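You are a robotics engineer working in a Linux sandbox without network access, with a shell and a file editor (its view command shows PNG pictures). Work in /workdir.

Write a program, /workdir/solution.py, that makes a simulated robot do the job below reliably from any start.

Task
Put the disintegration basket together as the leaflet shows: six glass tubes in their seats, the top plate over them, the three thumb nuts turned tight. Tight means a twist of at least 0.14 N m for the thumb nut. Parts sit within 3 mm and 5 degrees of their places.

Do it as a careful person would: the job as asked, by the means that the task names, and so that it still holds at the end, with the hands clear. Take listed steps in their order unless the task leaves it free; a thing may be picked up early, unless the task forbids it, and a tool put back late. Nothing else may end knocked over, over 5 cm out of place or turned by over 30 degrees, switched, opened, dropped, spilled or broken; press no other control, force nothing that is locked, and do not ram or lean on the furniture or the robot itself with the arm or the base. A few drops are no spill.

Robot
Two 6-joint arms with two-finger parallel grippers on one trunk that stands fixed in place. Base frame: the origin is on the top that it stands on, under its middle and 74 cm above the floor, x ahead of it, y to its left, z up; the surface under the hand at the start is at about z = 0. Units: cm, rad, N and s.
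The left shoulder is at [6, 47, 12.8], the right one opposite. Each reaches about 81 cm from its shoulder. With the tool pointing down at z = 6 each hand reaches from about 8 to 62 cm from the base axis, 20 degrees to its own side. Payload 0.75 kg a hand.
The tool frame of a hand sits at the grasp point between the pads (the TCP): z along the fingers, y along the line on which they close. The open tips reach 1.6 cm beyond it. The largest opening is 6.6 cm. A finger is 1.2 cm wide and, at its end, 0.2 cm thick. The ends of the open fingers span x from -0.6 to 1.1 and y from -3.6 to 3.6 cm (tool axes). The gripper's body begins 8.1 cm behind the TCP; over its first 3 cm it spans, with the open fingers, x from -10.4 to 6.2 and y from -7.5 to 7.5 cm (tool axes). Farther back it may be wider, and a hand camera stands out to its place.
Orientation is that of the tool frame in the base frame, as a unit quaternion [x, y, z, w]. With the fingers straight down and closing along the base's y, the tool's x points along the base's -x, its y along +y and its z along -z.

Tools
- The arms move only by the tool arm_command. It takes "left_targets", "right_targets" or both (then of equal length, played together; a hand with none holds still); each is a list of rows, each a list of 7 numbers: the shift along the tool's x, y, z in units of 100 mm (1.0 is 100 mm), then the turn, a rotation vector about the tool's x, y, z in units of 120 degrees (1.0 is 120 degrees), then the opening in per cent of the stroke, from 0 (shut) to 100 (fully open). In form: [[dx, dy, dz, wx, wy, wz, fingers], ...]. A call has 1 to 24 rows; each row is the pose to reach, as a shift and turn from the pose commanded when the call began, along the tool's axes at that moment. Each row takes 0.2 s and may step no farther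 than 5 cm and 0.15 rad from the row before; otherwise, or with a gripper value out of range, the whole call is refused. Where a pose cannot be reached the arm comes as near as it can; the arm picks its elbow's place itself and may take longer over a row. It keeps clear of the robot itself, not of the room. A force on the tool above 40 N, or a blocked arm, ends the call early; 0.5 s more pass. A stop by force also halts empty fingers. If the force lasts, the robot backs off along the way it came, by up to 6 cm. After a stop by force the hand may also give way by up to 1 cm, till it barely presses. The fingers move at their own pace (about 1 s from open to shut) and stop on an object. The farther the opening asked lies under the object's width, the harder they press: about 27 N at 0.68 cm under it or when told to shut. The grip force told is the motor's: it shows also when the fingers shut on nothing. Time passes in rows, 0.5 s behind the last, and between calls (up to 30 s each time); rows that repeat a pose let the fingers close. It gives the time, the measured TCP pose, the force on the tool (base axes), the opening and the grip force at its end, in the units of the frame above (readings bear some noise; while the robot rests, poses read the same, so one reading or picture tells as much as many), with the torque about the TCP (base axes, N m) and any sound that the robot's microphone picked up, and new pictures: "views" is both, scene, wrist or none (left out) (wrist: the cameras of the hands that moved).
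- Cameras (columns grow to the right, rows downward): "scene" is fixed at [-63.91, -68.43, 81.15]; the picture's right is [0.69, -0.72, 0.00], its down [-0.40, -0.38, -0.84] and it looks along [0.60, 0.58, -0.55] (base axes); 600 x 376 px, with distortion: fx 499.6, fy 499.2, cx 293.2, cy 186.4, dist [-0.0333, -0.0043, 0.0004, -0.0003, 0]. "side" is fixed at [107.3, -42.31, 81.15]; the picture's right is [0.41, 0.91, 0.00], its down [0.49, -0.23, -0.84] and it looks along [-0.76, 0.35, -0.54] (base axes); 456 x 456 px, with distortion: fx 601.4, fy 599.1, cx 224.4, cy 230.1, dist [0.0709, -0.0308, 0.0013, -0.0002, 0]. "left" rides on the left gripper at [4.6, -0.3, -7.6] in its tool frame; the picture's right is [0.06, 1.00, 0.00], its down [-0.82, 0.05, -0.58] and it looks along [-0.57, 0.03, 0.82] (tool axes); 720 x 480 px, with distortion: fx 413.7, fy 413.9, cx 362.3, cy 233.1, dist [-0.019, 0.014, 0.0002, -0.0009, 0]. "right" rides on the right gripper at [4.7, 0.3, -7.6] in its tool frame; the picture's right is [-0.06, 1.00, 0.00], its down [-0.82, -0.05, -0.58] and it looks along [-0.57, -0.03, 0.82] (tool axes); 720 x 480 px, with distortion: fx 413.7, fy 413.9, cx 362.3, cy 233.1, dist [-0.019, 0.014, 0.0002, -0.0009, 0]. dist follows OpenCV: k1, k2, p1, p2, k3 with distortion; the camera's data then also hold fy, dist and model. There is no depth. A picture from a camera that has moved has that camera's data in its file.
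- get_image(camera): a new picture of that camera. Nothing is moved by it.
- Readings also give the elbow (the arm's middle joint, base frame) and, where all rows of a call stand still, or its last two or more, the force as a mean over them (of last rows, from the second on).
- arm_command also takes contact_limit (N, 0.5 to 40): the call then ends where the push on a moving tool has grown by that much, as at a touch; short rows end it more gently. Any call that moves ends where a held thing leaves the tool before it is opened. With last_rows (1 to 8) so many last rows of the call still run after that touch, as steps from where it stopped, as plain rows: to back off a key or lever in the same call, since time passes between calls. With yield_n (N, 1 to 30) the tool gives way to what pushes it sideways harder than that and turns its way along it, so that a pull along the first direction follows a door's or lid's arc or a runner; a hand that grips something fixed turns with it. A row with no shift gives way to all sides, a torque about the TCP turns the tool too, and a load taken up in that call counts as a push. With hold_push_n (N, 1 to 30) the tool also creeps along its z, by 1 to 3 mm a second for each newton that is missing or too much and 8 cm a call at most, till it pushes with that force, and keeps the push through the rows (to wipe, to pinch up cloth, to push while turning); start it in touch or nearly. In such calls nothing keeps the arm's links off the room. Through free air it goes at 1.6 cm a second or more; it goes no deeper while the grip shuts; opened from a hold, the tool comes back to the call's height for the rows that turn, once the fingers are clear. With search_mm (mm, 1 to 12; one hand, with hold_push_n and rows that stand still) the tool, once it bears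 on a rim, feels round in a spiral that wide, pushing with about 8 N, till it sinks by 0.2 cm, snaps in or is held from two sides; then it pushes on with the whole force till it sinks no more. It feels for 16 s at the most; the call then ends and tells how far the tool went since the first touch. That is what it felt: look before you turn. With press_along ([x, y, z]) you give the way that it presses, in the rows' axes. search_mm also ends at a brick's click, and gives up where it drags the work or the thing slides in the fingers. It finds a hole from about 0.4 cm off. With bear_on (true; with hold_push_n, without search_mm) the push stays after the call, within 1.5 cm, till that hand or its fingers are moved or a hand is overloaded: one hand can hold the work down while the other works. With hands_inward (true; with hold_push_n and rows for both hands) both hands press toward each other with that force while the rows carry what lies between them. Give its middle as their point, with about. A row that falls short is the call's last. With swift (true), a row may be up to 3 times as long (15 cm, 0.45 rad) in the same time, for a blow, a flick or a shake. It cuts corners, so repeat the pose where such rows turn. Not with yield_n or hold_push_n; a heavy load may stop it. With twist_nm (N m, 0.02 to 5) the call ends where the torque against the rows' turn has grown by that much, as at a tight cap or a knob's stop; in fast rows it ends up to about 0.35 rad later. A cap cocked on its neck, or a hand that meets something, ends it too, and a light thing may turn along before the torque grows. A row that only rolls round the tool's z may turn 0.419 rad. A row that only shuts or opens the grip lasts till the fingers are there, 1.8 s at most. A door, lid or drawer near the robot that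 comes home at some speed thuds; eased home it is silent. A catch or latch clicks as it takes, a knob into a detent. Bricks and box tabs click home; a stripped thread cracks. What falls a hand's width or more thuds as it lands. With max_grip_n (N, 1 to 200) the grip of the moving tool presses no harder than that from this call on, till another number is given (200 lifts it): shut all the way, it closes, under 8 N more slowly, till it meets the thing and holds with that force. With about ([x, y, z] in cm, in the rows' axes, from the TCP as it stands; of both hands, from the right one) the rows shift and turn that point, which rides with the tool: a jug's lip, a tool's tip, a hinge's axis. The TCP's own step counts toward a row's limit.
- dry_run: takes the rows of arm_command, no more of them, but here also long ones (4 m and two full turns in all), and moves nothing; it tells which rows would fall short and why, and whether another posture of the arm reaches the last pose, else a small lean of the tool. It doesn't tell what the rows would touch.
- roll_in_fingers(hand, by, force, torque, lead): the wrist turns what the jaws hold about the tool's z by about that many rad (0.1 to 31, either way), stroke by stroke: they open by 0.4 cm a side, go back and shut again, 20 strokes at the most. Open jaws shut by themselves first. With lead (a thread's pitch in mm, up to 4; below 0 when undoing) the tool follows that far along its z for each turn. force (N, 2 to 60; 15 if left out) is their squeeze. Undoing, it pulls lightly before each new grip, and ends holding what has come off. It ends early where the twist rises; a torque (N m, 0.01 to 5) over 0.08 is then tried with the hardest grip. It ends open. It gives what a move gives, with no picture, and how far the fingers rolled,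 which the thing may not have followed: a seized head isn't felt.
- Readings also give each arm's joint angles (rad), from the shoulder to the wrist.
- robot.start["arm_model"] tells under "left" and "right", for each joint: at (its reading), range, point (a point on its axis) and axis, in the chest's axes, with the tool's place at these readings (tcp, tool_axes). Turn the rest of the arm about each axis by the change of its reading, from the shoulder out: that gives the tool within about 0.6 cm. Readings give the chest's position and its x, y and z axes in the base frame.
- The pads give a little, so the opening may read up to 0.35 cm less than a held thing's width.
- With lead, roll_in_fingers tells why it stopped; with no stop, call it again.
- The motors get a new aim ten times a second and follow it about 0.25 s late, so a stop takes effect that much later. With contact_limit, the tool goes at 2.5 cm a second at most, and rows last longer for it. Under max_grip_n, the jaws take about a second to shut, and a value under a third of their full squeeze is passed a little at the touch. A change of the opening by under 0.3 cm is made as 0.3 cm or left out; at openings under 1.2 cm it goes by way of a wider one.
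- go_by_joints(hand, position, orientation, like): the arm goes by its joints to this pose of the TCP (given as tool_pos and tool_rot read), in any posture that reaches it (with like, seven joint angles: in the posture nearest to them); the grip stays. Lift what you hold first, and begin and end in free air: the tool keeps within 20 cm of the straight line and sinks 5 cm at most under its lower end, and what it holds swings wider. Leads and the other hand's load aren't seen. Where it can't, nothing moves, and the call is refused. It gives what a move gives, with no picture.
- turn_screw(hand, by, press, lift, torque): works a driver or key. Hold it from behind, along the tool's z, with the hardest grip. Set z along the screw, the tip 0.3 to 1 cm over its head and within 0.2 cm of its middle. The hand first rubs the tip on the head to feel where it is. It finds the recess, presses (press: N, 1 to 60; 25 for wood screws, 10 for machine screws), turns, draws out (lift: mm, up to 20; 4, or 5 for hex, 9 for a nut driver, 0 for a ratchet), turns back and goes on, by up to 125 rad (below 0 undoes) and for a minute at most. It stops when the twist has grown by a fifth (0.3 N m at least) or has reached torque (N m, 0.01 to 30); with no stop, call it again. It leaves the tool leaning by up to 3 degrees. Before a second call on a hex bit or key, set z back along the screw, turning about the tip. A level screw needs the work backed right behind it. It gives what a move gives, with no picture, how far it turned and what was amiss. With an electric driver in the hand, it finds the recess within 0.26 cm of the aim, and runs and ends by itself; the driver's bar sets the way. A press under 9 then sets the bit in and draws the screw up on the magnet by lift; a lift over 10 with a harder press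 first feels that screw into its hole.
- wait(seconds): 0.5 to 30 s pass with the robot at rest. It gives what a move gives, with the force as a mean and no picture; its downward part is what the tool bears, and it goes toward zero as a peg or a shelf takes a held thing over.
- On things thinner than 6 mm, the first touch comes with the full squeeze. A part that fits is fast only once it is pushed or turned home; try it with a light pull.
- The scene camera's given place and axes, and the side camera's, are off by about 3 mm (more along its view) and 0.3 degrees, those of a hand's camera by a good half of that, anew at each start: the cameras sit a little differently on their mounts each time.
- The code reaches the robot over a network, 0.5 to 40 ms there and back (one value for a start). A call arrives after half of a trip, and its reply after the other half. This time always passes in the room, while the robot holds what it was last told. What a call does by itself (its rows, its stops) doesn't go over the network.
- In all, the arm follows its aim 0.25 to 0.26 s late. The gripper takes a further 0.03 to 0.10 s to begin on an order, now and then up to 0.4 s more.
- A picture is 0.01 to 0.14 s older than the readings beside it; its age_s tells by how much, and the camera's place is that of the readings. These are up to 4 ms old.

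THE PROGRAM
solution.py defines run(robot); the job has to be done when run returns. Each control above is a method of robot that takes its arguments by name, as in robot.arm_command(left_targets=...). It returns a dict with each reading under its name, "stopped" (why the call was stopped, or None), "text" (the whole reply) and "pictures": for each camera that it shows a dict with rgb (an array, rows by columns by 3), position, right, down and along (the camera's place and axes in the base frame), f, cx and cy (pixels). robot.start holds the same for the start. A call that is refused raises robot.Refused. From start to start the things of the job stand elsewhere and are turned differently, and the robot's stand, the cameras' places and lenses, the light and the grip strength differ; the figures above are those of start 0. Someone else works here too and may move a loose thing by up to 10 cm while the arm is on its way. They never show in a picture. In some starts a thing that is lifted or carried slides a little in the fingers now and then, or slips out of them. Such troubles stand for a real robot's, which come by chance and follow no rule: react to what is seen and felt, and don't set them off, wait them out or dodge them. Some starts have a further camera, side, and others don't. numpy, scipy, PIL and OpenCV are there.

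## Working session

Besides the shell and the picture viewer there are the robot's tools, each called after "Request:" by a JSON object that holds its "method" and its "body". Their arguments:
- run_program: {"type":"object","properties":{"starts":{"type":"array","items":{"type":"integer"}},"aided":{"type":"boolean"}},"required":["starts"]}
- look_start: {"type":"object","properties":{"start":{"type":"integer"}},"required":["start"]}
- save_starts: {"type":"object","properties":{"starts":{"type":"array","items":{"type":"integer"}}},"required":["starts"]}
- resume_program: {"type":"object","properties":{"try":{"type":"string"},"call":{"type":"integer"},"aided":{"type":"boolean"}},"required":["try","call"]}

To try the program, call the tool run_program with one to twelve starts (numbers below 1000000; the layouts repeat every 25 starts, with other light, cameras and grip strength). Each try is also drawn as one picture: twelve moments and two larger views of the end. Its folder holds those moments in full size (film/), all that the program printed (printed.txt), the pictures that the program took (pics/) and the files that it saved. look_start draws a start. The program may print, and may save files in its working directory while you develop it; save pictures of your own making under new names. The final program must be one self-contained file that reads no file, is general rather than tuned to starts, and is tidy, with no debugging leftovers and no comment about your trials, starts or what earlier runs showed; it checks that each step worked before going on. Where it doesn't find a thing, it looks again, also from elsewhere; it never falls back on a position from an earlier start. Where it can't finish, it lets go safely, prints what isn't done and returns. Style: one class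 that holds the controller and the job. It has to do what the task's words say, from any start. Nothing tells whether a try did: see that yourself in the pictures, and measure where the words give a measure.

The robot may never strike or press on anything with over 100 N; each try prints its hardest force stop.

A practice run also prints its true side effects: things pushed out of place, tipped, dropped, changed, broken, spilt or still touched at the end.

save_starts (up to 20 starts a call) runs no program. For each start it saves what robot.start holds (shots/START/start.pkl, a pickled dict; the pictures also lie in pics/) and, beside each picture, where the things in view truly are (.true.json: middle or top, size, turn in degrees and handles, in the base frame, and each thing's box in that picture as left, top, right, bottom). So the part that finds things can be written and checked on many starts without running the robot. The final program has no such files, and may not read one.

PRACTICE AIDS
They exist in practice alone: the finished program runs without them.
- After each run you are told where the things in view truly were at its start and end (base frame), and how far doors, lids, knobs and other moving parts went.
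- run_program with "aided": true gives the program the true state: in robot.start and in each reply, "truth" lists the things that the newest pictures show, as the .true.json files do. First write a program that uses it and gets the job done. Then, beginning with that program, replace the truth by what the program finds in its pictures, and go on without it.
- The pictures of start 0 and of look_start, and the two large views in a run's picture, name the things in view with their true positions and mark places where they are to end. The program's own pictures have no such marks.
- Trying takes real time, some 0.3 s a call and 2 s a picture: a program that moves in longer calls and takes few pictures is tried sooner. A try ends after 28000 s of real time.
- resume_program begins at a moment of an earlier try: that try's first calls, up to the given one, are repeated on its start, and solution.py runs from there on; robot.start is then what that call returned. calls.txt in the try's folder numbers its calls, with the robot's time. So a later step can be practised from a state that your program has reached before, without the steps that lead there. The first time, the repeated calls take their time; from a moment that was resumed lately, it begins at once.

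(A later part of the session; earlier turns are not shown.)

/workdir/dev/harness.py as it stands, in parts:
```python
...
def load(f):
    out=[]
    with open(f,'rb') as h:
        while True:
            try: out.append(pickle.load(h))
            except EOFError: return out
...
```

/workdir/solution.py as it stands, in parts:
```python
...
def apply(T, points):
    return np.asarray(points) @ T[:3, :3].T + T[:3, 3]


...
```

```bash
cd /workdir; cp bak/solution_046.py solution.py; cat > dev/nutlog.py <<'E'
import sys,numpy as np
sys.path.insert(0,'/workdir/dev')
from harness import load
from scipy.spatial.transform import Rotation
run=sys.argv[1]; lo,hi=int(sys.argv[2]),int(sys.argv[3])
L=load(f'/workdir/runs/{run}/log.pkl'); last={}; tot={}; prev=None
for k,(n,a,r) in enumerate(L):
    T=r.get('truth') or []
    F=[t for t in T if t['name']=='basket frame']; P=[t for t in T if t['name']=='basket top plate']
    if not F: continue
    f=F[0]; zs={}
    for t in T:
        if t['name']!='thumb nut' or not 8.5<t['centre'][2]<9.45: continue
        d=np.array(t['centre'][:2])-f['centre'][:2]
        st=int(round((np.degrees(np.arctan2(d[1],d[0]))-f['yaw']-90)/120))%3
        rel=t['yaw']-f['yaw']; tot[st]=tot.get(st,0)+((last[st]-rel+150)%360-150 if st in last else 0); last[st]=rel; zs[st]=t['foot_top_z']
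    if n!='arm_command' or not lo<=k<=hi: continue
    h='left' if 'left_targets' in a else 'right'; rows=np.array(a[h+'_targets'])
    roll=rows[-1,5]*120
    if np.abs(rows[:,:5]).max()>1e-6 or (rows[-1,6]>0 and prev==tuple(tot.values()) and len(sys.argv)<5): continue
    prev=tuple(tot.values())
    tw=-Rotation.from_quat(r[h+'_tool_rot']).apply([0,0,1])@r[h+'_ft_torque']
    snd=[x for x in r['text'].split('\n') if 'sound' in x.lower() or 'heard' in x.lower()]
    print(k,h[0],'roll %4.0f'%roll,'ask',a.get('twist_nm') and round(float(a['twist_nm']),2),'op',r[h+'_opening'],'tw %.2f'%tw,'Fz %.0f'%r[h+'_contact_force'][2],[int(tot.get(s,0)) for s in range(3)],'plate',P and (P[0]['foot_top_z'],P[0]['tilt'],int((P[0]['yaw']-f['yaw']+60)%120-60)),'f',f['tilt'],(r['stopped'] or '')[11:16],(r['stopped'] or '')[30:45],*snd)
E
python3 dev/nutlog.py 050_start100 0 480 | cut -c1-150
```

```text
24 l roll    0 ask None op 1.08 tw 0.04 Fz -0 [0, 0, 0] plate ([7.5, 12.2], 0, 0) f 0  
25 l roll   -0 ask None op 1.08 tw 0.00 Fz 1 [0, 0, 0] plate ([7.5, 12.2], 0, 0) f 0  
50 l roll    0 ask None op 1.08 tw 0.01 Fz 3 [0, 0, 0] plate ([7.5, 12.2], 0, 0) f 0  
51 l roll    0 ask None op 1.08 tw 0.01 Fz 2 [0, 0, 0] plate ([7.5, 12.2], 0, 0) f 0  
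90 r roll  -52 ask None op 0.0 tw -0.01 Fz -2 [0, 0, 0] plate ([7.5, 12.2], 0, 0) f 0 row 6  the held thing
100 r roll  -52 ask None op 1.81 tw -0.18 Fz 2 [0, 0, 1] plate ([7.5, 12.2], 0, 0) f 0  
105 r roll  -52 ask None op 1.81 tw -0.15 Fz -0 [0, 0, 0] plate ([7.5, 12.2], 0, 0) f 0  
111 r roll  -52 ask None op 1.81 tw -0.27 Fz -0 [-1, 0, 0] plate ([7.5, 12.2], 0, 0) f 0  
117 r roll   92 ask 0.2 op 0.0 tw 0.01 Fz -2 [0, 0, 1] plate ([7.5, 12.2], 0, 0) f 0 row 7  the held thing
119 r roll    0 ask None op 2.81 tw -0.01 Fz -3 [-1, 0, 0] plate ([7.5, 12.2], 0, 0) f 0  
124 r roll   52 ask 0.2 op 1.81 tw 0.13 Fz 0 [36, 0, 0] plate ([7.5, 12.2], 0, 0) f 0  
125 r roll   -9 ask None op 1.81 tw -0.06 Fz -0 [35, 0, 0] plate ([7.5, 12.2], 0, 0) f 0  
126 r roll  -43 ask None op 2.83 tw -0.05 Fz -2 [36, 0, 0] plate ([7.5, 12.2], 0, 0) f 0  
131 r roll   52 ask 0.2 op 1.83 tw 0.15 Fz 0 [38, 0, 0] plate ([7.5, 12.2], 0, 0) f 0  
132 r roll  -10 ask None op 1.83 tw -0.13 Fz -1 [39, 0, 0] plate ([7.5, 12.2], 0, 0) f 0  
137 r roll   52 ask 0.18 op 1.84 tw 0.04 Fz -1 [38, 0, 0] plate ([7.5, 12.2], 0, 0) f 0 row 4  the torque gre
144 r roll   52 ask 0.17 op 0.0 tw -0.03 Fz -2 [38, 0, 0] plate ([7.5, 12.2], 0, 0) f 0 row 5  the held thing
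151 r roll  -52 ask None op 1.83 tw -0.25 Fz 1 [38, 0, 0] plate ([7.5, 12.2], 0, 0) f 0  
157 r roll  -52 ask None op 1.81 tw -0.13 Fz 1 [34, 0, 0] plate ([7.5, 12.2], 0, 0) f 0  
162 r roll  -52 ask None op 1.81 tw -0.15 Fz -1 [33, 0, 0] plate ([7.5, 12.2], 0, 0) f 0  
167 r roll  -52 ask None op 0.0 tw 0.00 Fz -4 [33, 0, 0] plate ([7.5, 12.2], 0, 0) f 0 row 7  the held thing
174 r roll   52 ask 0.2 op 1.81 tw 0.07 Fz 0 [38, 0, 0] plate ([7.5, 12.2], 0, 0) f 0  
176 r roll   52 ask 0.2 op 1.86 tw -0.06 Fz -1 [38, 0, 0] plate ([7.5, 12.2], 0, 0) f 0 row 4  the torque gre
183 r roll   52 ask 0.2 op 1.81 tw 0.07 Fz 3 [38, 0, 0] plate ([7.5, 12.2], 0, 0) f 0  
185 r roll   52 ask 0.2 op 1.81 tw 0.09 Fz 0 [39, 0, 0] plate ([7.5, 12.2], 0, 0) f 0  
187 r roll   52 ask 0.2 op 1.84 tw -0.08 Fz 3 [39, 0, 0] plate ([7.5, 12.2], 0, 0) f 0 row 4  the torque gre
189 r roll    0 ask None op 2.83 tw -0.00 Fz -2 [39, 0, 1] plate ([7.5, 12.2], 0, 0) f 0  
194 r roll   52 ask 0.24 op 1.81 tw 0.08 Fz -0 [39, 0, 0] plate ([7.5, 12.2], 0, 0) f 0  
199 r roll   52 ask 0.24 op 1.81 tw 0.15 Fz 0 [38, 0, 0] plate ([7.5, 12.2], 0, 0) f 0  
200 r roll  -10 ask None op 1.81 tw -0.07 Fz -0 [38, 0, 0] plate ([7.5, 12.2], 0, 0) f 0  
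201 r roll  -42 ask None op 2.82 tw -0.02 Fz 1 [38, -1, 0] plate ([7.5, 12.2], 0, 0) f 0  
207 r roll  -52 ask None op 1.81 tw -0.17 Fz -1 [39, 0, 1] plate ([7.5, 12.2], 0, 0) f 0  
212 r roll  -52 ask None op 1.83 tw -0.28 Fz 1 [38, 0, 0] plate ([7.5, 12.2], 0, 0) f 0  
213 r roll   52 ask None op 2.83 tw 0.00 Fz -2 [38, 0, 1] plate ([7.5, 12.2], 0, 0) f 0  
217 r roll  -52 ask None op 1.78 tw -0.07 Fz 1 [38, 0, 0] plate ([7.5, 12.2], 0, 0) f 0  
218 r roll   52 ask None op 2.79 tw -0.00 Fz -1 [37, -1, 0] plate ([7.5, 12.2], 0, 0) f 0  
222 r roll  -52 ask None op 1.83 tw -0.24 Fz 0 [37, 0, 0] plate ([7.5, 12.2], 0, 0) f 0  
223 r roll   52 ask None op 2.83 tw 0.01 Fz 0 [38, 0, 0] plate ([7.5, 12.2], 0, 0) f 0  
228 r roll   52 ask 0.2 op 1.83 tw 0.05 Fz 2 [39, 0, 1] plate ([7.5, 12.2], 0, 0) f 0  
230 r roll   52 ask 0.2 op 1.78 tw 0.07 Fz -0 [39, 0, 0] plate ([7.5, 12.2], 0, 0) f 0  
232 r roll   52 ask 0.2 op 0.0 tw 0.05 Fz -1 [39, 0, 1] plate ([7.5, 12.2], 0, 0) f 0 row 6  the held thing
234 r roll    0 ask None op 2.81 tw 0.00 Fz -3 [38, 0, 0] plate ([7.5, 12.2], 0, 0) f 0  
239 r roll   52 ask 0.2 op 1.89 tw 0.07 Fz -0 [39, 0, 0] plate ([7.5, 12.2], 0, 0) f 0  
240 r roll  -52 ask None op 2.79 tw -0.02 Fz -3 [39, 0, 1] plate ([7.5, 12.2], 0, 0) f 0  
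241 r roll   52 ask 0.2 op 1.83 tw -0.07 Fz 0 [39, 0, 1] plate ([7.5, 12.2], 0, 0) f 0 row 4  the torque gre
251 r roll    0 ask None op 3.83 tw -0.01 Fz 1 [38, 0, 0] plate ([7.5, 12.2], 0, 0) f 0  
273 l roll    0 ask None op 1.08 tw 0.00 Fz -1 [38, 0, 0] plate ([7.5, 12.2], 0, 0) f 0  
274 l roll    0 ask None op 1.08 tw -0.01 Fz 1 [38, 0, 0] plate ([7.5, 12.2], 0, 0) f 0  
278 l roll    0 ask None op 2.28 tw 0.06 Fz 1 [39, 0, 0] plate ([7.5, 12.2], 0, 0) f 0  
313 l roll    0 ask None op 2.26 tw 0.02 Fz -3 [38, 0, 0] plate ([7.5, 12.2], 0, 0) f 0  
319 r roll  -52 ask None op 1.84 tw -0.07 Fz -1 [39, -48, 1] plate ([7.5, 12.2], 0, 0) f 0  
320 r roll   52 ask None op 2.83 tw 0.01 Fz -2 [38, -49, 0] plate ([7.5, 12.2], 0, 0) f 0  
325 r roll   52 ask 0.2 op 1.84 tw 0.16 Fz 0 [39, -9, 1] plate ([7.5, 12.2], 0, 0) f 0  
326 r roll  -11 ask None op 1.84 tw -0.16 Fz -1 [39, -9, 0] plate ([7.5, 12.2], 0, 0) f 0  
331 r roll   52 ask 0.2 op 1.88 tw 0.07 Fz 1 [38, 0, 0] plate ([7.5, 12.2], 0, 0) f 0  
333 r roll   52 ask 0.2 op 1.83 tw -0.12 Fz -0 [39, 0, 0] plate ([7.5, 12.2], 0, 0) f 0 row 4  the torque gre
335 r roll    0 ask None op 2.82 tw 0.03 Fz -4 [38, -1, 0] plate ([7.5, 12.2], 0, 0) f 0  
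344 r roll   52 ask 0.2 op 1.83 tw -0.09 Fz 0 [39, 2, 0] plate ([7.5, 12.2], 0, 0) f 0 row 4  the torque gre
353 r roll   52 ask 0.18 op 1.84 tw 0.01 Fz 3 [38, 33, 0] plate ([7.5, 12.2], 0, 0) f 0  
355 r roll   52 ask 0.18 op 1.84 tw -0.17 Fz 0 [38, 52, 0] plate ([7.5, 12.2], 0, 0) f 0 row 5  the torque gre
362 r roll   52 ask 0.24 op 1.88 tw 0.19 Fz -0 [39, 81, 0] plate ([7.5, 12.2], 0, 0) f 0  
363 r roll  -13 ask None op 1.81 tw -0.07 Fz 0 [38, 80, 0] plate ([7.5, 12.2], 0, 0) f 0  
364 r roll  -38 ask None op 2.82 tw -0.01 Fz -2 [38, 81, 0] plate ([7.5, 12.2], 0, 0) f 0  
370 r roll   52 ask 0.24 op 1.83 tw 0.23 Fz -1 [39, 95, 0] plate ([7.5, 12.2], 0, 0) f 0  
371 r roll  -14 ask None op 1.83 tw -0.13 Fz -0 [38, 94, 0] plate ([7.5, 12.2], 0, 0) f 0  
372 r roll  -37 ask None op 2.83 tw 0.03 Fz -0 [39, 95, 0] plate ([7.5, 12.2], 0, 0) f 0  
378 r roll  -52 ask None op 1.81 tw -0.12 Fz 0 [39, 95, 0] plate ([7.5, 12.2], 0, 0) f 0  
383 r roll  -52 ask None op 1.81 tw -0.09 Fz -0 [38, 94, 0] plate ([7.5, 12.2], 0, 0) f 0  
388 r roll  -52 ask None op 1.81 tw -0.10 Fz -0 [39, 94, 0] plate ([7.5, 12.2], 0, 0) f 0  
393 r roll  -52 ask None op 1.81 tw -0.13 Fz 3 [38, 94, 0] plate ([7.5, 12.2], 0, 0) f 0  
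398 r roll   52 ask 0.2 op 1.84 tw 0.30 Fz 2 [39, 95, 0] plate ([7.5, 12.2], 0, 0) f 0  
399 r roll  -14 ask None op 1.81 tw -0.19 Fz -0 [38, 95, 0] plate ([7.5, 12.2], 0, 0) f 0  
400 r roll  -37 ask None op 2.82 tw 0.03 Fz -2 [38, 94, 0] plate ([7.5, 12.2], 0, 0) f 0  
405 r roll   52 ask 0.2 op 1.83 tw 0.26 Fz -0 [38, 94, 0] plate ([7.5, 12.2], 0, 0) f 0  
406 r roll  -14 ask None op 1.81 tw -0.11 Fz -0 [39, 95, 0] plate ([7.5, 12.2], 0, 0) f 0  
412 r roll   52 ask 0.2 op 1.84 tw 0.23 Fz 3 [39, 95, 0] plate ([7.5, 12.2], 0, 0) f 0  
413 r roll  -14 ask None op 1.84 tw -0.16 Fz 0 [38, 95, 0] plate ([7.5, 12.2], 0, 0) f 0  
419 r roll   52 ask 0.18 op 1.84 tw -0.15 Fz 1 [38, 94, -1] plate ([7.5, 12.2], 0, 0) f 0 row 4  the torque gre
421 r roll    0 ask None op 2.83 tw 0.09 Fz 0 [39, 95, 0] plate ([7.5, 12.2], 0, 0) f 0  
426 r roll   52 ask 0.17 op 1.81 tw -0.05 Fz 1 [39, 95, 0] plate ([7.5, 12.2], 0, 0) f 0 row 4  the torque gre
435 r roll   52 ask 0.24 op 1.84 tw 0.22 Fz 3 [38, 95, 0] plate ([7.5, 12.2], 0, 0) f 0  
436 r roll  -14 ask None op 1.83 tw -0.09 Fz -0 [38, 94, 0] plate ([7.5, 12.2], 0, 0) f 0  
442 r roll   52 ask 0.24 op 1.84 tw 0.25 Fz 0 [38, 95, 0] plate ([7.5, 12.2], 0, 0) f 0  
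443 r roll  -14 ask None op 1.83 tw -0.21 Fz -0 [38, 95, 0] plate ([7.5, 12.2], 0, 0) f 0  
450 r roll  -52 ask None op 1.81 tw -0.13 Fz 0 [38, 94, 0] plate ([7.5, 12.2], 0, 0) f 0  
457 r roll  -52 ask None op 1.81 tw -0.12 Fz 1 [38, 94, 0] plate ([7.5, 12.2], 0, 0) f 0  
463 r roll  -52 ask None op 1.81 tw -0.17 Fz -0 [38, 94, -1] plate ([7.5, 12.2], 0, 0) f 0  
471 r roll  -52 ask None op 1.81 tw -0.11 Fz -1 [38, 94, -1] plate ([7.5, 12.2], 0, 0) f 0  
477 r roll   52 ask 0.2 op 1.84 tw 0.24 Fz 3 [38, 95, 0] plate ([7.5, 12.2], 0, 0) f 0  
478 r roll  -14 ask None op 1.84 tw -0.13 Fz -1 [39, 95, 0] plate ([7.5, 12.2], 0, 0) f 0  
479 r roll  -37 ask None op 2.83 tw -0.04 Fz -2 [38, 94, -1] plate ([7.5, 12.2], 0, 0) f 0  
```

```bash
cd /workdir; cat > /tmp/pl.py <<'E'
import sys,numpy as np
sys.path.insert(0,'/workdir/dev')
from harness import load
for run in sys.argv[1:]:
    L=load(f'/workdir/runs/{run}/log.pkl'); last={}; tot={}; prev=None; print('\n==',run)
    for k,(n,a,r) in enumerate(L):
        T=r.get('truth') or []
        F=[t for t in T if t['name']=='basket frame']; P=[t for t in T if t['name']=='basket top plate']
        if not F or not P or P[0]['centre'][2]<9 or P[0]['centre'][2]>10.05: continue
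        f=F[0]
        for t in T:
            if t['name']!='thumb nut' or not 8.5<t['centre'][2]<9.45: continue
            d=np.array(t['centre'][:2])-f['centre'][:2]
            if abs(np.hypot(*d)-3.95)>0.25: continue
            st=int(round((np.degrees(np.arctan2(d[1],d[0]))-f['yaw']-90)/120))%3
            rel=t['yaw']-f['yaw']; tot[st]=tot.get(st,0)+((last[st]-rel+150)%360-150 if st in last else 0); last[st]=rel
        x=(P[0]['centre'][2],*P[0]['foot_top_z'],P[0]['tilt'])
        if x!=prev and f['tilt']==0 and f['centre'][2]==4.6: print(k,x,[int(v) for v in tot.values()],end='; '); prev=x
E
python3 /tmp/pl.py 042_start40 041_start1 045_start61 045_start53 045_start57 045_start68 | cut -c1-2600
```

```text
== 042_start40
460 (10.0, 7.5, 12.5, 2) []; 461 (9.9, 7.5, 12.3, 1) []; 463 (9.9, 7.6, 12.3, 0) []; 518 (9.9, 7.5, 12.3, 0) [92]; 519 (9.9, 7.6, 12.3, 0) [92]; 520 (9.9, 7.5, 12.3, 0) [183]; 521 (9.9, 7.6, 12.3, 0) [183]; 537 (9.9, 7.5, 12.3, 0) [641]; 538 (9.9, 7.6, 12.3, 0) [641]; 539 (9.9, 7.5, 12.3, 0) [731]; 602 (9.9, 7.6, 12.3, 0) [1981]; 604 (9.9, 7.5, 12.3, 0) [1981]; 690 (9.9, 7.6, 12.3, 0) [1982, 1]; 691 (9.9, 7.5, 12.3, 0) [1981, 0]; 803 (9.9, 7.5, 12.2, 0) [1981, 1977]; 810 (9.9, 7.5, 12.3, 0) [1981, 1985]; 811 (9.9, 7.5, 12.2, 0) [1981, 1985]; 819 (9.9, 7.5, 12.3, 0) [1981, 1985]; 821 (9.9, 7.5, 12.2, 0) [1981, 1985]; 823 (9.9, 7.5, 12.3, 0) [1981, 1984]; 824 (9.9, 7.5, 12.2, 0) [1981, 1984]; 867 (9.9, 7.5, 12.3, 0) [1981, 1984, 0]; 869 (9.9, 7.5, 12.2, 0) [1981, 1985, 0]; 928 (9.9, 7.5, 12.3, 0) [1981, 1984, 93]; 929 (9.9, 7.5, 12.2, 0) [1981, 1984, 93]; 932 (9.9, 7.5, 12.3, 0) [1981, 1985, 275]; 933 (9.9, 7.5, 12.2, 0) [1981, 1985, 275]; 939 (9.9, 7.5, 12.3, 0) [1981, 1985, 365]; 940 (9.9, 7.5, 12.2, 0) [1981, 1985, 366]; 941 (9.9, 7.5, 12.3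, 0) [1981, 1985, 455]; 942 (9.9, 7.5, 12.2, 0) [1981, 1985, 455]; 943 (9.9, 7.5, 12.3, 0) [1981, 1984, 546]; 944 (9.9, 7.5, 12.2, 0) [1981, 1984, 546]; 948 (9.9, 7.5, 12.3, 0) [1981, 1984, 636]; 949 (9.9, 7.5, 12.2, 0) [1981, 1984, 636]; 950 (9.9, 7.5, 12.3, 0) [1981, 1984, 728]; 951 (9.9, 7.5, 12.2, 0) [1981, 1984, 728]; 952 (9.9, 7.5, 12.3, 0) [1981, 1984, 820]; 953 (9.9, 7.5, 12.2, 0) [1981, 1984, 820]; 964 (9.9, 7.5, 12.3, 0) [1981, 1985, 1093]; 965 (9.9, 7.5, 12.2, 0) [1981, 1985, 1093]; 968 (9.9, 7.5, 12.3, 0) [1981, 1985, 1185]; 969 (9.9, 7.5, 12.2, 0) [1981, 1984, 1185]; 970 (9.9, 7.5, 12.3, 0) [1981, 1985, 1274]; 971 (9.9, 7.5, 12.2, 0) [1981, 1985, 1274]; 972 (9.9, 7.5, 12.3, 0) [1981, 1985, 1366]; 973 (9.9, 7.5, 12.2, 0) [1981, 1984, 1366]; 977 (9.9, 7.5, 12.3, 0) [1981, 1985, 1458]; 978 (9.9, 7.5, 12.2, 0) [1981, 1985, 1458]; 981 (9.9, 7.5, 12.3, 0) [1981, 1985, 1640]; 982 (9.9, 7.5, 12.2, 0) [1981, 1985, 1640]; 987 (9.9, 7.5, 12.3, 0) [1980, 1984, 1822]; 988 (9.9, 7.5, 12.2, 0) [1981, 1985, 1823]; 989 (9.9, 7.5, 12.3, 0) [1981, 1985, 1914]; 990 (9.9, 7.5, 12.2, 0) [1981, 1985, 1914]; 996 (9.9, 7.5, 12.3, 0) [1981, 1984, 2017]; 
== 041_start1
418 (10.0, 7.4, 12.5, 2) []; 421 (9.9, 7.5, 12.2, 0) []; 464 (9.9, 7.6, 12.3, 0) [0]; 498 (9.9, 7.5, 12.3, 0) [-14]; 575 (9.9, 7.5, 12.3, 1) [2235]; 587 (9.9, 7.6, 12.3, 0) [2268]; 588 (9.9, 7.5, 12.3, 1) [2268]; 879 (9.9, 7.5, 12.3, 0) [2300, 0]; 882 (9.9, 7.5, 12.3, 1) [2300, 0]; 
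== 045_start61
374 (9.9, 7.5, 12.2, 0) []; 416 (9.9, 7.5, 12.3, 0) [0]; 420 (9.9, 7.6, 12.3, 0) [0]; 453 (9.9, 7.5, 12.3, 0) [0]; 454 (9.9, 7.6, 12.3, 0) [0]; 483 (9.9, 7.5, 12.3, 0) [641]; 484 (9.9, 7.6, 12.3, 0) [641]; 487 (9.9, 7.5, 12.3, 0) [822]; 488 (9.9, 7.6, 12.3, 0) [822]; 493 (9.9, 7.5, 12.3, 0) [910]; 494 (9.9, 7.6, 12.3, 0) [910]; 503 (9.9, 7.5, 12.3, 0) [1182]; 504 (9.9, 7.6, 12.3, 0) [1183]; 505 (9.9, 7.5, 12.3, 0) [1274]; 564 (9.9, 7.5, 12.3, 1) [2196]; 754 (9.9, 7.5, 12.3, 0) [2197]; 756 (9.9, 7.5, 12.3, 1) [2196]; 842 (9.9, 7.5, 12.3, 0) [2199]; 843 (9.9, 7.5, 12.3, 1) [2199]; 850 (9.9, 7.5, 12.3, 0) [2199]; 852 (9.9, 7.5, 12.3, 1) [2199]; 915 (9.9, 7.5, 12.3, 0) [2199, 0]; 916 (9.9, 7.5, 12.3, 1) [2199, 0]; 1018 (9.9, 7.5, 12.3, 0) [2199, 1947]; 1020 (9.9, 7.5, 12.3, 1) [2199, 1962]; 1021 (9.9, 7.5, 12.3, 0) [2199, 1963]; 1177 (9.9, 7.5, 12.3, 1) [2199, 1978, 1260]; 1178 (9.9, 7.5, 12.3, 0) [2199, 1978, 1260]; 
== 045_start53
335 (10.0, 7.5, 12.4, 1) []; 336 (9.9, 7.5, 12.4, 1) []; 339 (9.9, 7.5, 12.3, 0) []; 369 (9.9, 7.5, 12.2, 0) [0]; 383 (9.9, 7.5, 12.4, 1) [0]; 385 (9.9, 7.5, 12.3, 0) [0]; 436 (9.9, 7.5, 12.2, 0) [276]; 500 (9.9, 7.5, 12.3, 0) [1967]; 501 (9.9, 7.5, 12.2, 0) [1967]; 502 (9.9, 7.5, 12.3, 0) [2017]; 503 (9.9, 7.5, 12.2, 0) [2017]; 504 (9.9, 7.5, 12.3, 0) [2068]; 505 (9.9, 7.5, 12.2, 0) [2068]; 509 (9.9, 7.5, 12.3, 0) [2119]; 510 (9.9, 7.5, 12.2, 0) [2119]; 609 (9.9, 7.5, 12.3, 0) [2207, 182]; 610 (9.9, 7.5, 12.2, 0) [2207, 182]; 611 (9.9, 7.5, 12.3, 1) [2207, 273]; 612 (9.9, 7.5, 12.2, 0) [2207, 273]; 644 (9.9, 7.5, 12.3, 0) [2207, 1185]; 645 (9.9, 7.5, 12.2, 0) [2207, 1185]; 656 (9.9, 7.5, 12.3, 0) [2207, 1469]; 657 (9.9, 7.5, 12.2, 0) [2207, 1469]; 673 (9.9, 7.5, 12.3, 1) [2207, 1724]; 674 (9.9, 7.5, 12.2, 0) [2207, 1724]; 677 (9.9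, 7.5, 12.3, 1) [2207, 1825]; 678 (9.9, 7.5, 12.2, 0) [2207, 1825]; 682 (9.9, 7.5, 12.3, 0) [2206, 1876]; 683 (9.9, 7.5, 12.2, 0) [2206, 1876]; 693 (9.9, 7.5, 12.3, 0) [2207, 2078]; 694 (9.9, 7.5, 12.2, 0) [2207, 2078]; 705 (9.9, 7.5, 12.3, 0) [2207, 2201]; 707 (9.9, 7.5, 12.2, 0) [2207, 2201]; 933 (9.8, 7.5, 12.2, 0) [2207, 2211, 2164]; 939 (9.9, 7.5, 12.2, 0) [2206, 2211, 2214]; 940 (9.8, 7.5, 12.2, 0) [2206, 2211, 2214]; 945 (9.9, 7.5, 12.2, 0) [2206, 2211, 2255]; 946 (9.8, 7.5, 12.2, 0) [2207, 2211, 2254]; 
== 045_start57
412 (10.0, 7.5, 12.5, 1) []; 413 (10.0, 7.5, 12.5, 2) []; 414 (9.9, 7.5, 12.2, 0) []; 467 (9.9, 7.6, 12.3, 0) [0]; 470 (9.9, 7.5, 12.3, 0) [0]; 519 (9.9, 7.5, 12.2, 0) [455]; 526 (9.9, 7.5, 12.3, 0) [637]; 527 (9.9, 7.5, 12.2, 0) [637]; 537 (9.9, 7.5, 12.3, 0) [1004]; 538 (9.9, 7.5, 12.2, 0) [1004]; 557 (9.9, 7.5, 12.3, 0) [1549]; 558 (9.9, 7.5, 12.2, 0) [1548]; 565 (9.9, 7.5, 12.3, 0) [1822]; 566 (9.9, 7.5, 12.2, 0) [1822]; 647 (9.9, 7.5, 12.3, 0) [2211, 0]; 650 (9.9, 7.5, 12.2, 0) [2211, 1]; 711 (9.9, 7.5, 12.3, 0) [2211, 92]; 712 (9.9, 7.5, 12.2, 0) [2211, 92]; 713 (9.9, 7.5, 12.3, 0) [2211, 183]; 714 (9.9, 7.5, 12.2, 0) [2212, 184]; 721 (9.9, 7.5, 12.3, 0) [2211, 366]; 722 (9.9, 7.5, 12.2, 0) [2211, 366]; 723 (9.9, 7.5, 12.3, 0) [2212, 458]; 724 (9.9, 7.5, 12.2, 0) [2211, 458]; 725 (9.9, 7.5, 12.3, 0) [2212, 551]; 726 (9.9, 7.5, 12.2, 0) [2212, 550]; 743 (9.9, 7.5, 12.3, 0) [2212, 1097]; 744 (9.9, 7.5, 12.2, 0) [2212, 1097]; 752 (9.9, 7.5, 12.3, 0) [2212, 1368]; 753 (9.9, 7.5, 12.2, 0) [2212, 1368]; 758 (9.9, 7.5, 12.3, 0) [2211, 1550]; 759 (9.9, 7.5, 12.2, 0) [2211, 1550]; 765 (9.9, 7.5, 12.3, 0) [2211, 1734]; 766 (9.9, 7.5, 12.2, 0) [2211, 1734]; 767 (9.9, 7.5, 12.3, 0) [2211, 1826]; 768 (9.9, 7.5, 12.2, 0) [2211, 1826]; 769 (9.9, 7.5, 12.3, 0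) [2211, 1917]; 770 (9.9, 7.5, 12.2, 0) [2211, 1917]; 776 (9.9, 7.5, 12.3, 0) [2212, 2099]; 777 (9.9, 7.5, 12.2, 0) [2212, 2099]; 841 (9.9, 7.5, 12.3, 0) [2211, 2208, 0]; 845 (9.9, 7.5, 12.2, 0) [2211, 2209, 0]; 918 (9.9, 7.5, 12.3, 0) [2211, 2209, 181]; 919 (9.9, 7.5, 12.2, 0) [2211, 2209, 181]; 926 (9.9, 7.5, 12.3, 0) [2211, 2208, 364]; 927 (9.9, 7.5, 12.2, 0) [2211, 2208, 364]; 963 (9.9, 7.5, 12.3, 0) [2211, 2208, 1457]; 964 (9.9, 7.5, 12.2, 0) [2211, 2208, 1457]; 993 (9.9, 7.5, 12.3, 0) [2211, 2208, 2203]; 994 (9.8, 7.5, 12.2, 0) [2211, 2208, 2203]; 996 (9.9, 7.5, 12.2, 0) [2211, 2208, 2203]; 1006 (9.8, 7.5, 12.2, 0) [2211, 2208, 2210]; 
== 045_start68
436 (10.0, 7.5, 12.4, 1) []; 438 (9.9, 7.5, 12.2, 0) []; 605 (9.9, 7.5, 12.3, 0) [1821]; 606 (9.9, 7.5, 12.2, 0) [1821]; 613 (9.9, 7.5, 12.3, 0) [1966]; 614 (9.9, 7.5, 12.2, 0) [1966]; 754 (9.9, 7.5, 12.3, 0) [2206, 91]; 755 (9.9, 7.5, 12.2, 0) [2207, 91]; 756 (9.9, 7.5, 12.3, 0) [2207, 182]; 757 (9.9, 7.5, 12.2, 0) [2207, 182]; 758 (9.9, 7.5, 12.3, 0) [2206, 273]; 759 (9.9, 7.5, 12.2, 0) [2206, 274]; 762 (9.9, 7.5, 12.3, 0) [2207, 365]; 763 (9.9, 7.5, 12.2, 0) [2207, 365]; 764 (9.9, 7.5, 12.3, 0) [2206, 455]; 765 (9.9, 7.5, 12.2, 0) [2207, 456]; 766 (9.9, 7.5, 12.3, 0) [2206, 545]; 767 (9.9, 7.5, 12.2, 0) [2207, 546]; 771 (9.9, 7.5, 12.3, 0) [2207, 637]; 772 (9.9, 7.5, 12.2, 0) [2206, 636]; 775 (9.9, 7.5, 12.3, 0) [2206, 817]; 776 (9.9, 7.5, 12.2, 0) [2207, 818]; 786 (9.9, 7.5, 12.3, 0) [2206, 1087]; 787 (9.9, 7.5, 12.2, 0) [2206, 1087]; 791 (9.9, 7.5, 12.3, 0) [2207, 1179]; 792 (9.9, 7.5, 12.2, 0) [2207, 1179]; 814 (9.9, 7.5, 12.3, 0) [2207, 1902]; 815 (9.9, 7.5, 12.2, 0) [2207, 1902]; 971 (9.9, 7.5, 12.3, 0) [2206, 2211, 455]; 972 (9.9, 7.5, 12.2, 0) [2207, 2212, 456]; 1026 (9.9, 7.5, 12.3, 1) [2206, 2211, 2005]; 1027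 (9.9, 7.5, 12.2, 0) [2206, 2211, 2004]; 1028 (9.9, 7.5, 12.3, 0) [2206, 2211, 2056]; 1029 (9.9, 7.5, 12.2, 0) [2206, 2211, 2056]; 1048 (9.8, 7.5, 12.2, 0) [2206, 2211, 2295]; 1049 (9.9, 7.5, 12.2, 0) [2206, 2211, 2294]; 1050 (9.8, 7.5, 12.2, 0) [2206, 2211, 2294]; 1059 (9.9, 7.5, 12.2, 0) [2206, 2211, 2304]; 1060 (9.8, 7.5, 12.2, 0) [2206, 2211, 2304]; 
```

```bash
cd /workdir; python3 - <<'E'
import sys,numpy as np
sys.path.insert(0,'dev')
from harness import load
from scipy.spatial.transform import Rotation
L=load('runs/048_start100/log.pkl')
seqs=[];cur=[]
for k,(n,a,r) in enumerate(L):
    rows=np.array(a.get('right_targets',[[1]*7]))
    if n=='arm_command' and np.abs(rows[:,:5]).max()<1e-9 and (abs(rows[-1,5]*np.radians(120)-0.02)<1e-6 or (cur and rows[-1,5]==0)):
        tw=-Rotation.from_quat(r['right_tool_rot']).apply([0,0,1])@r['right_ft_torque']
        cur.append((rows[-1,5]*np.radians(120),r['right_joint angles'][-1],tw,r['right_opening'],k,*r['right_joint angles'][:6]))
    elif cur:
        if len(cur)>10: seqs.append(np.array(cur))
        cur=[]
print(L[int(seqs[0][12,4])][2]['text'][:900]); print(list(L[int(seqs[0][12,4])][2]))
X=[];Y=[]
for S in seqs:
    lag=np.cumsum(S[:,0])-(S[:,1]-S[0,1]); lag-=lag[1:6].mean()
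    print('lag mrad',np.round(lag*1000).astype(int).tolist()); print('tw',np.round(S[:,2]*100).astype(int).tolist())
    X+=list(lag);Y+=list(S[:,2])
X,Y=np.array(X),np.array(Y); c=np.polyfit(X,Y,1); print(c,np.std(Y-np.polyval(c,X)))
E
```

```text
clock: 1684.9
left_tool_pos: [18.31, 6.11, 10.14]
left_tool_rot: [0.336, 0.774, -0.219, 0.491]
left_contact_force: [0.2, -1.1, -0.4]
left_mean force: [1.29, 0.22, -1.05]
left_ft_torque: [0.07, 0.03, -0.13]
left_opening: 2.21
left_grasp_force: 0.1
left_joint angles: [1.567, 0.098, 0.0, 2.372, -1.977, 0.724, 2.47]
left_elbow: [6.0, 38.11, 42.11]
right_tool_pos: [21.79, 0.36, 10.6]
right_tool_rot: [0.234, 0.972, 0.011, -0.023]
right_contact_force: [2.4, 4.8, 1.2]
right_mean force: [1.28, 4.14, 1.19]
right_ft_torque: [-0.28, -0.04, 0.25]
right_opening: 1.84
right_grasp_force: 24.1
right_joint angles: [1.23, 0.518, 0.0, 1.232, 0.049, 1.374, 1.693]
right_elbow: [12.68, -28.09, 35.91]
right joints allow a turn about the tool's z of: [1.222, -4.712]
chest position: [0.01, 0.0, 12.79]
chest axes: [[1.0, 0.0, 0.0], [0.0, 1.0, 0.0], [0.0, 0.0, 1.0]]
['stopped', 'text', 'clock', 'left_tool_pos', 'left_tool_rot', 'left_contact_force', 'left_mean force', 'left_ft_torque', 'left_opening', 'left_grasp_force', 'left_joint angles', 'left_elbow', 'right_tool_pos', 'right_tool_rot', 'right_contact_force', 'right_mean force', 'right_ft_torque', 'right_opening', 'right_grasp_force', 'right_joint angles', 'right_elbow', "right joints allow a turn about the tool's z of", 'chest position', 'chest axes', 'truth', 'pictures']
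lag mrad [3, 4, -1, 3, -5, -2, 0, 15, 15, 14, 22, 18, 22, 23, 24, 30, 23, 30, 25, 22, 20, 26, 14, 24, 18, 24, 18, 18, 21, 16, 17, 20, 14, 13, 10, 13, 6, 9, 10, 9, -1, 7, 8, 12, 9, 14, 16, 19, 23, 22, 23, 24]
tw [1, -1, 1, 0, 2, 3, 2, 14, 16, 15, 19, 20, 24, 22, 16, 21, 15, 28, 25, 22, 25, 27, 17, 26, 20, 23, 19, 17, 17, 15, 15, 17, 17, 9, 11, 10, 10, 9, 7, 6, 0, 4, 10, 12, 13, 14, 19, 17, 19, 24, 26, 20]
lag mrad [2, 3, 2, 3, -5, -3, -3, 0, -4, 0, 1, -2, 6, 7, 9, 13, 14, 13, 16, 15, 19, 15, 19, 8, 15, 18, 19, 19, 19, 21, 22]
tw [2, 6, -1, 3, -2, -1, 2, 1, 2, 5, 1, -1, 4, 7, 10, 9, 15, 13, 18, 14, 18, 18, 19, 9, 14, 20, 18, 21, 18, 19, 21]
lag mrad [1, -3, -1, 2, 4, 0, -2, 11, 3, 13, 7, 14, 10, 6, 10, 7, 5, 4, 3, 9, 9, 14, 15, 15, 20, 22, 14, 20, 21, 24, 26, 30, 24, 25, 21, 25, 22, 27, 22, 19, 24, 18, 24, 12, 15, 14, 11, 17, 11, 8, 11, 8]
tw [-2, 3, 4, 1, 3, 0, 0, 10, 9, 14, 8, 7, 13, 6, 7, 3, 2, 4, 3, 2, 12, 16, 18, 18, 17, 21, 20, 18, 23, 17, 24, 27, 26, 28, 19, 28, 23, 25, 23, 23, 19, 19, 22, 17, 20, 15, 14, 14, 9, 11, 10, 10]
[8.7110061  0.01760998] 0.029525027441313745
```

```bash
cd /workdir; cmp solution.py bak/solution_046.py && echo same; ls; wc -l src/p*.py; diff -r src bak/src_ctx13a; cat dev/build.sh dev/use.sh
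```

```text
same
bak
dev
pics
runs
shots
solution.py
src
start0
v
   202 src/p1_geometry.py
   119 src/p2_space.py
   395 src/p3_vision.py
   301 src/p4_finding.py
    54 src/p4z_grips.py
   380 src/p5_control.py
   227 src/p6_seeing.py
   234 src/p7_handling.py
   337 src/p8_job.py
  2249 total
diff -r src/p8_job.py bak/src_ctx13a/p8_job.py
246c246
<         """Turn the nut until it is down and has twice stopped the hand by its twist; then pull it tighter by two more strokes.
---
>         """Turn the nut until it is down and has stopped the hand by its twist, twice if the fingers keep their hold.
255c255
<         for _ in range(32):
---
>         for _ in range(30):
257c257
<             if stops == 4 or hard > 12 or abs(drift @ way) > 2.5 or abs(np.cross(drift, way)[2]) > 1.3:
---
>             if stops == 2 or hard > 10 or abs(drift @ way) > 2.5 or abs(np.cross(drift, way)[2]) > 1.3:
266,267d265
<             seated = stops >= 2
<             twist = 0.24 if seated else np.clip(0.23 - 0.015 * hard, 0.17, 0.2)
269,270c267,268
<                 felt = self.stroke(hand, 0.9 if firm else 2 * SWING, twist)
<                 if seated or felt != 'easy':
---
>                 felt = self.stroke(hand, 0.9 if firm else 2 * SWING, np.clip(0.23 - 0.015 * hard, 0.17, 0.2))
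>                 if felt != 'easy':
271a270,271
>             if stops and felt == 'slipped':
>                 break
273c273
<             hard, stops = hard + (felt != 'easy'), stops + (seated or felt == 'stopped' and height < 0.25)
---
>             hard, stops = hard + (felt != 'easy'), stops + (felt == 'stopped' and height < 0.25)
#!/bin/bash
cd /workdir; cat src/p*.py > dev/main.py; python3 -c "import ast;ast.parse(open('dev/main.py').read())"
#!/bin/bash
cd /workdir; dev/build.sh; printf "import sys; sys.path.insert(0,'/workdir/dev')\nfrom $1 import run\n" > solution.py
```

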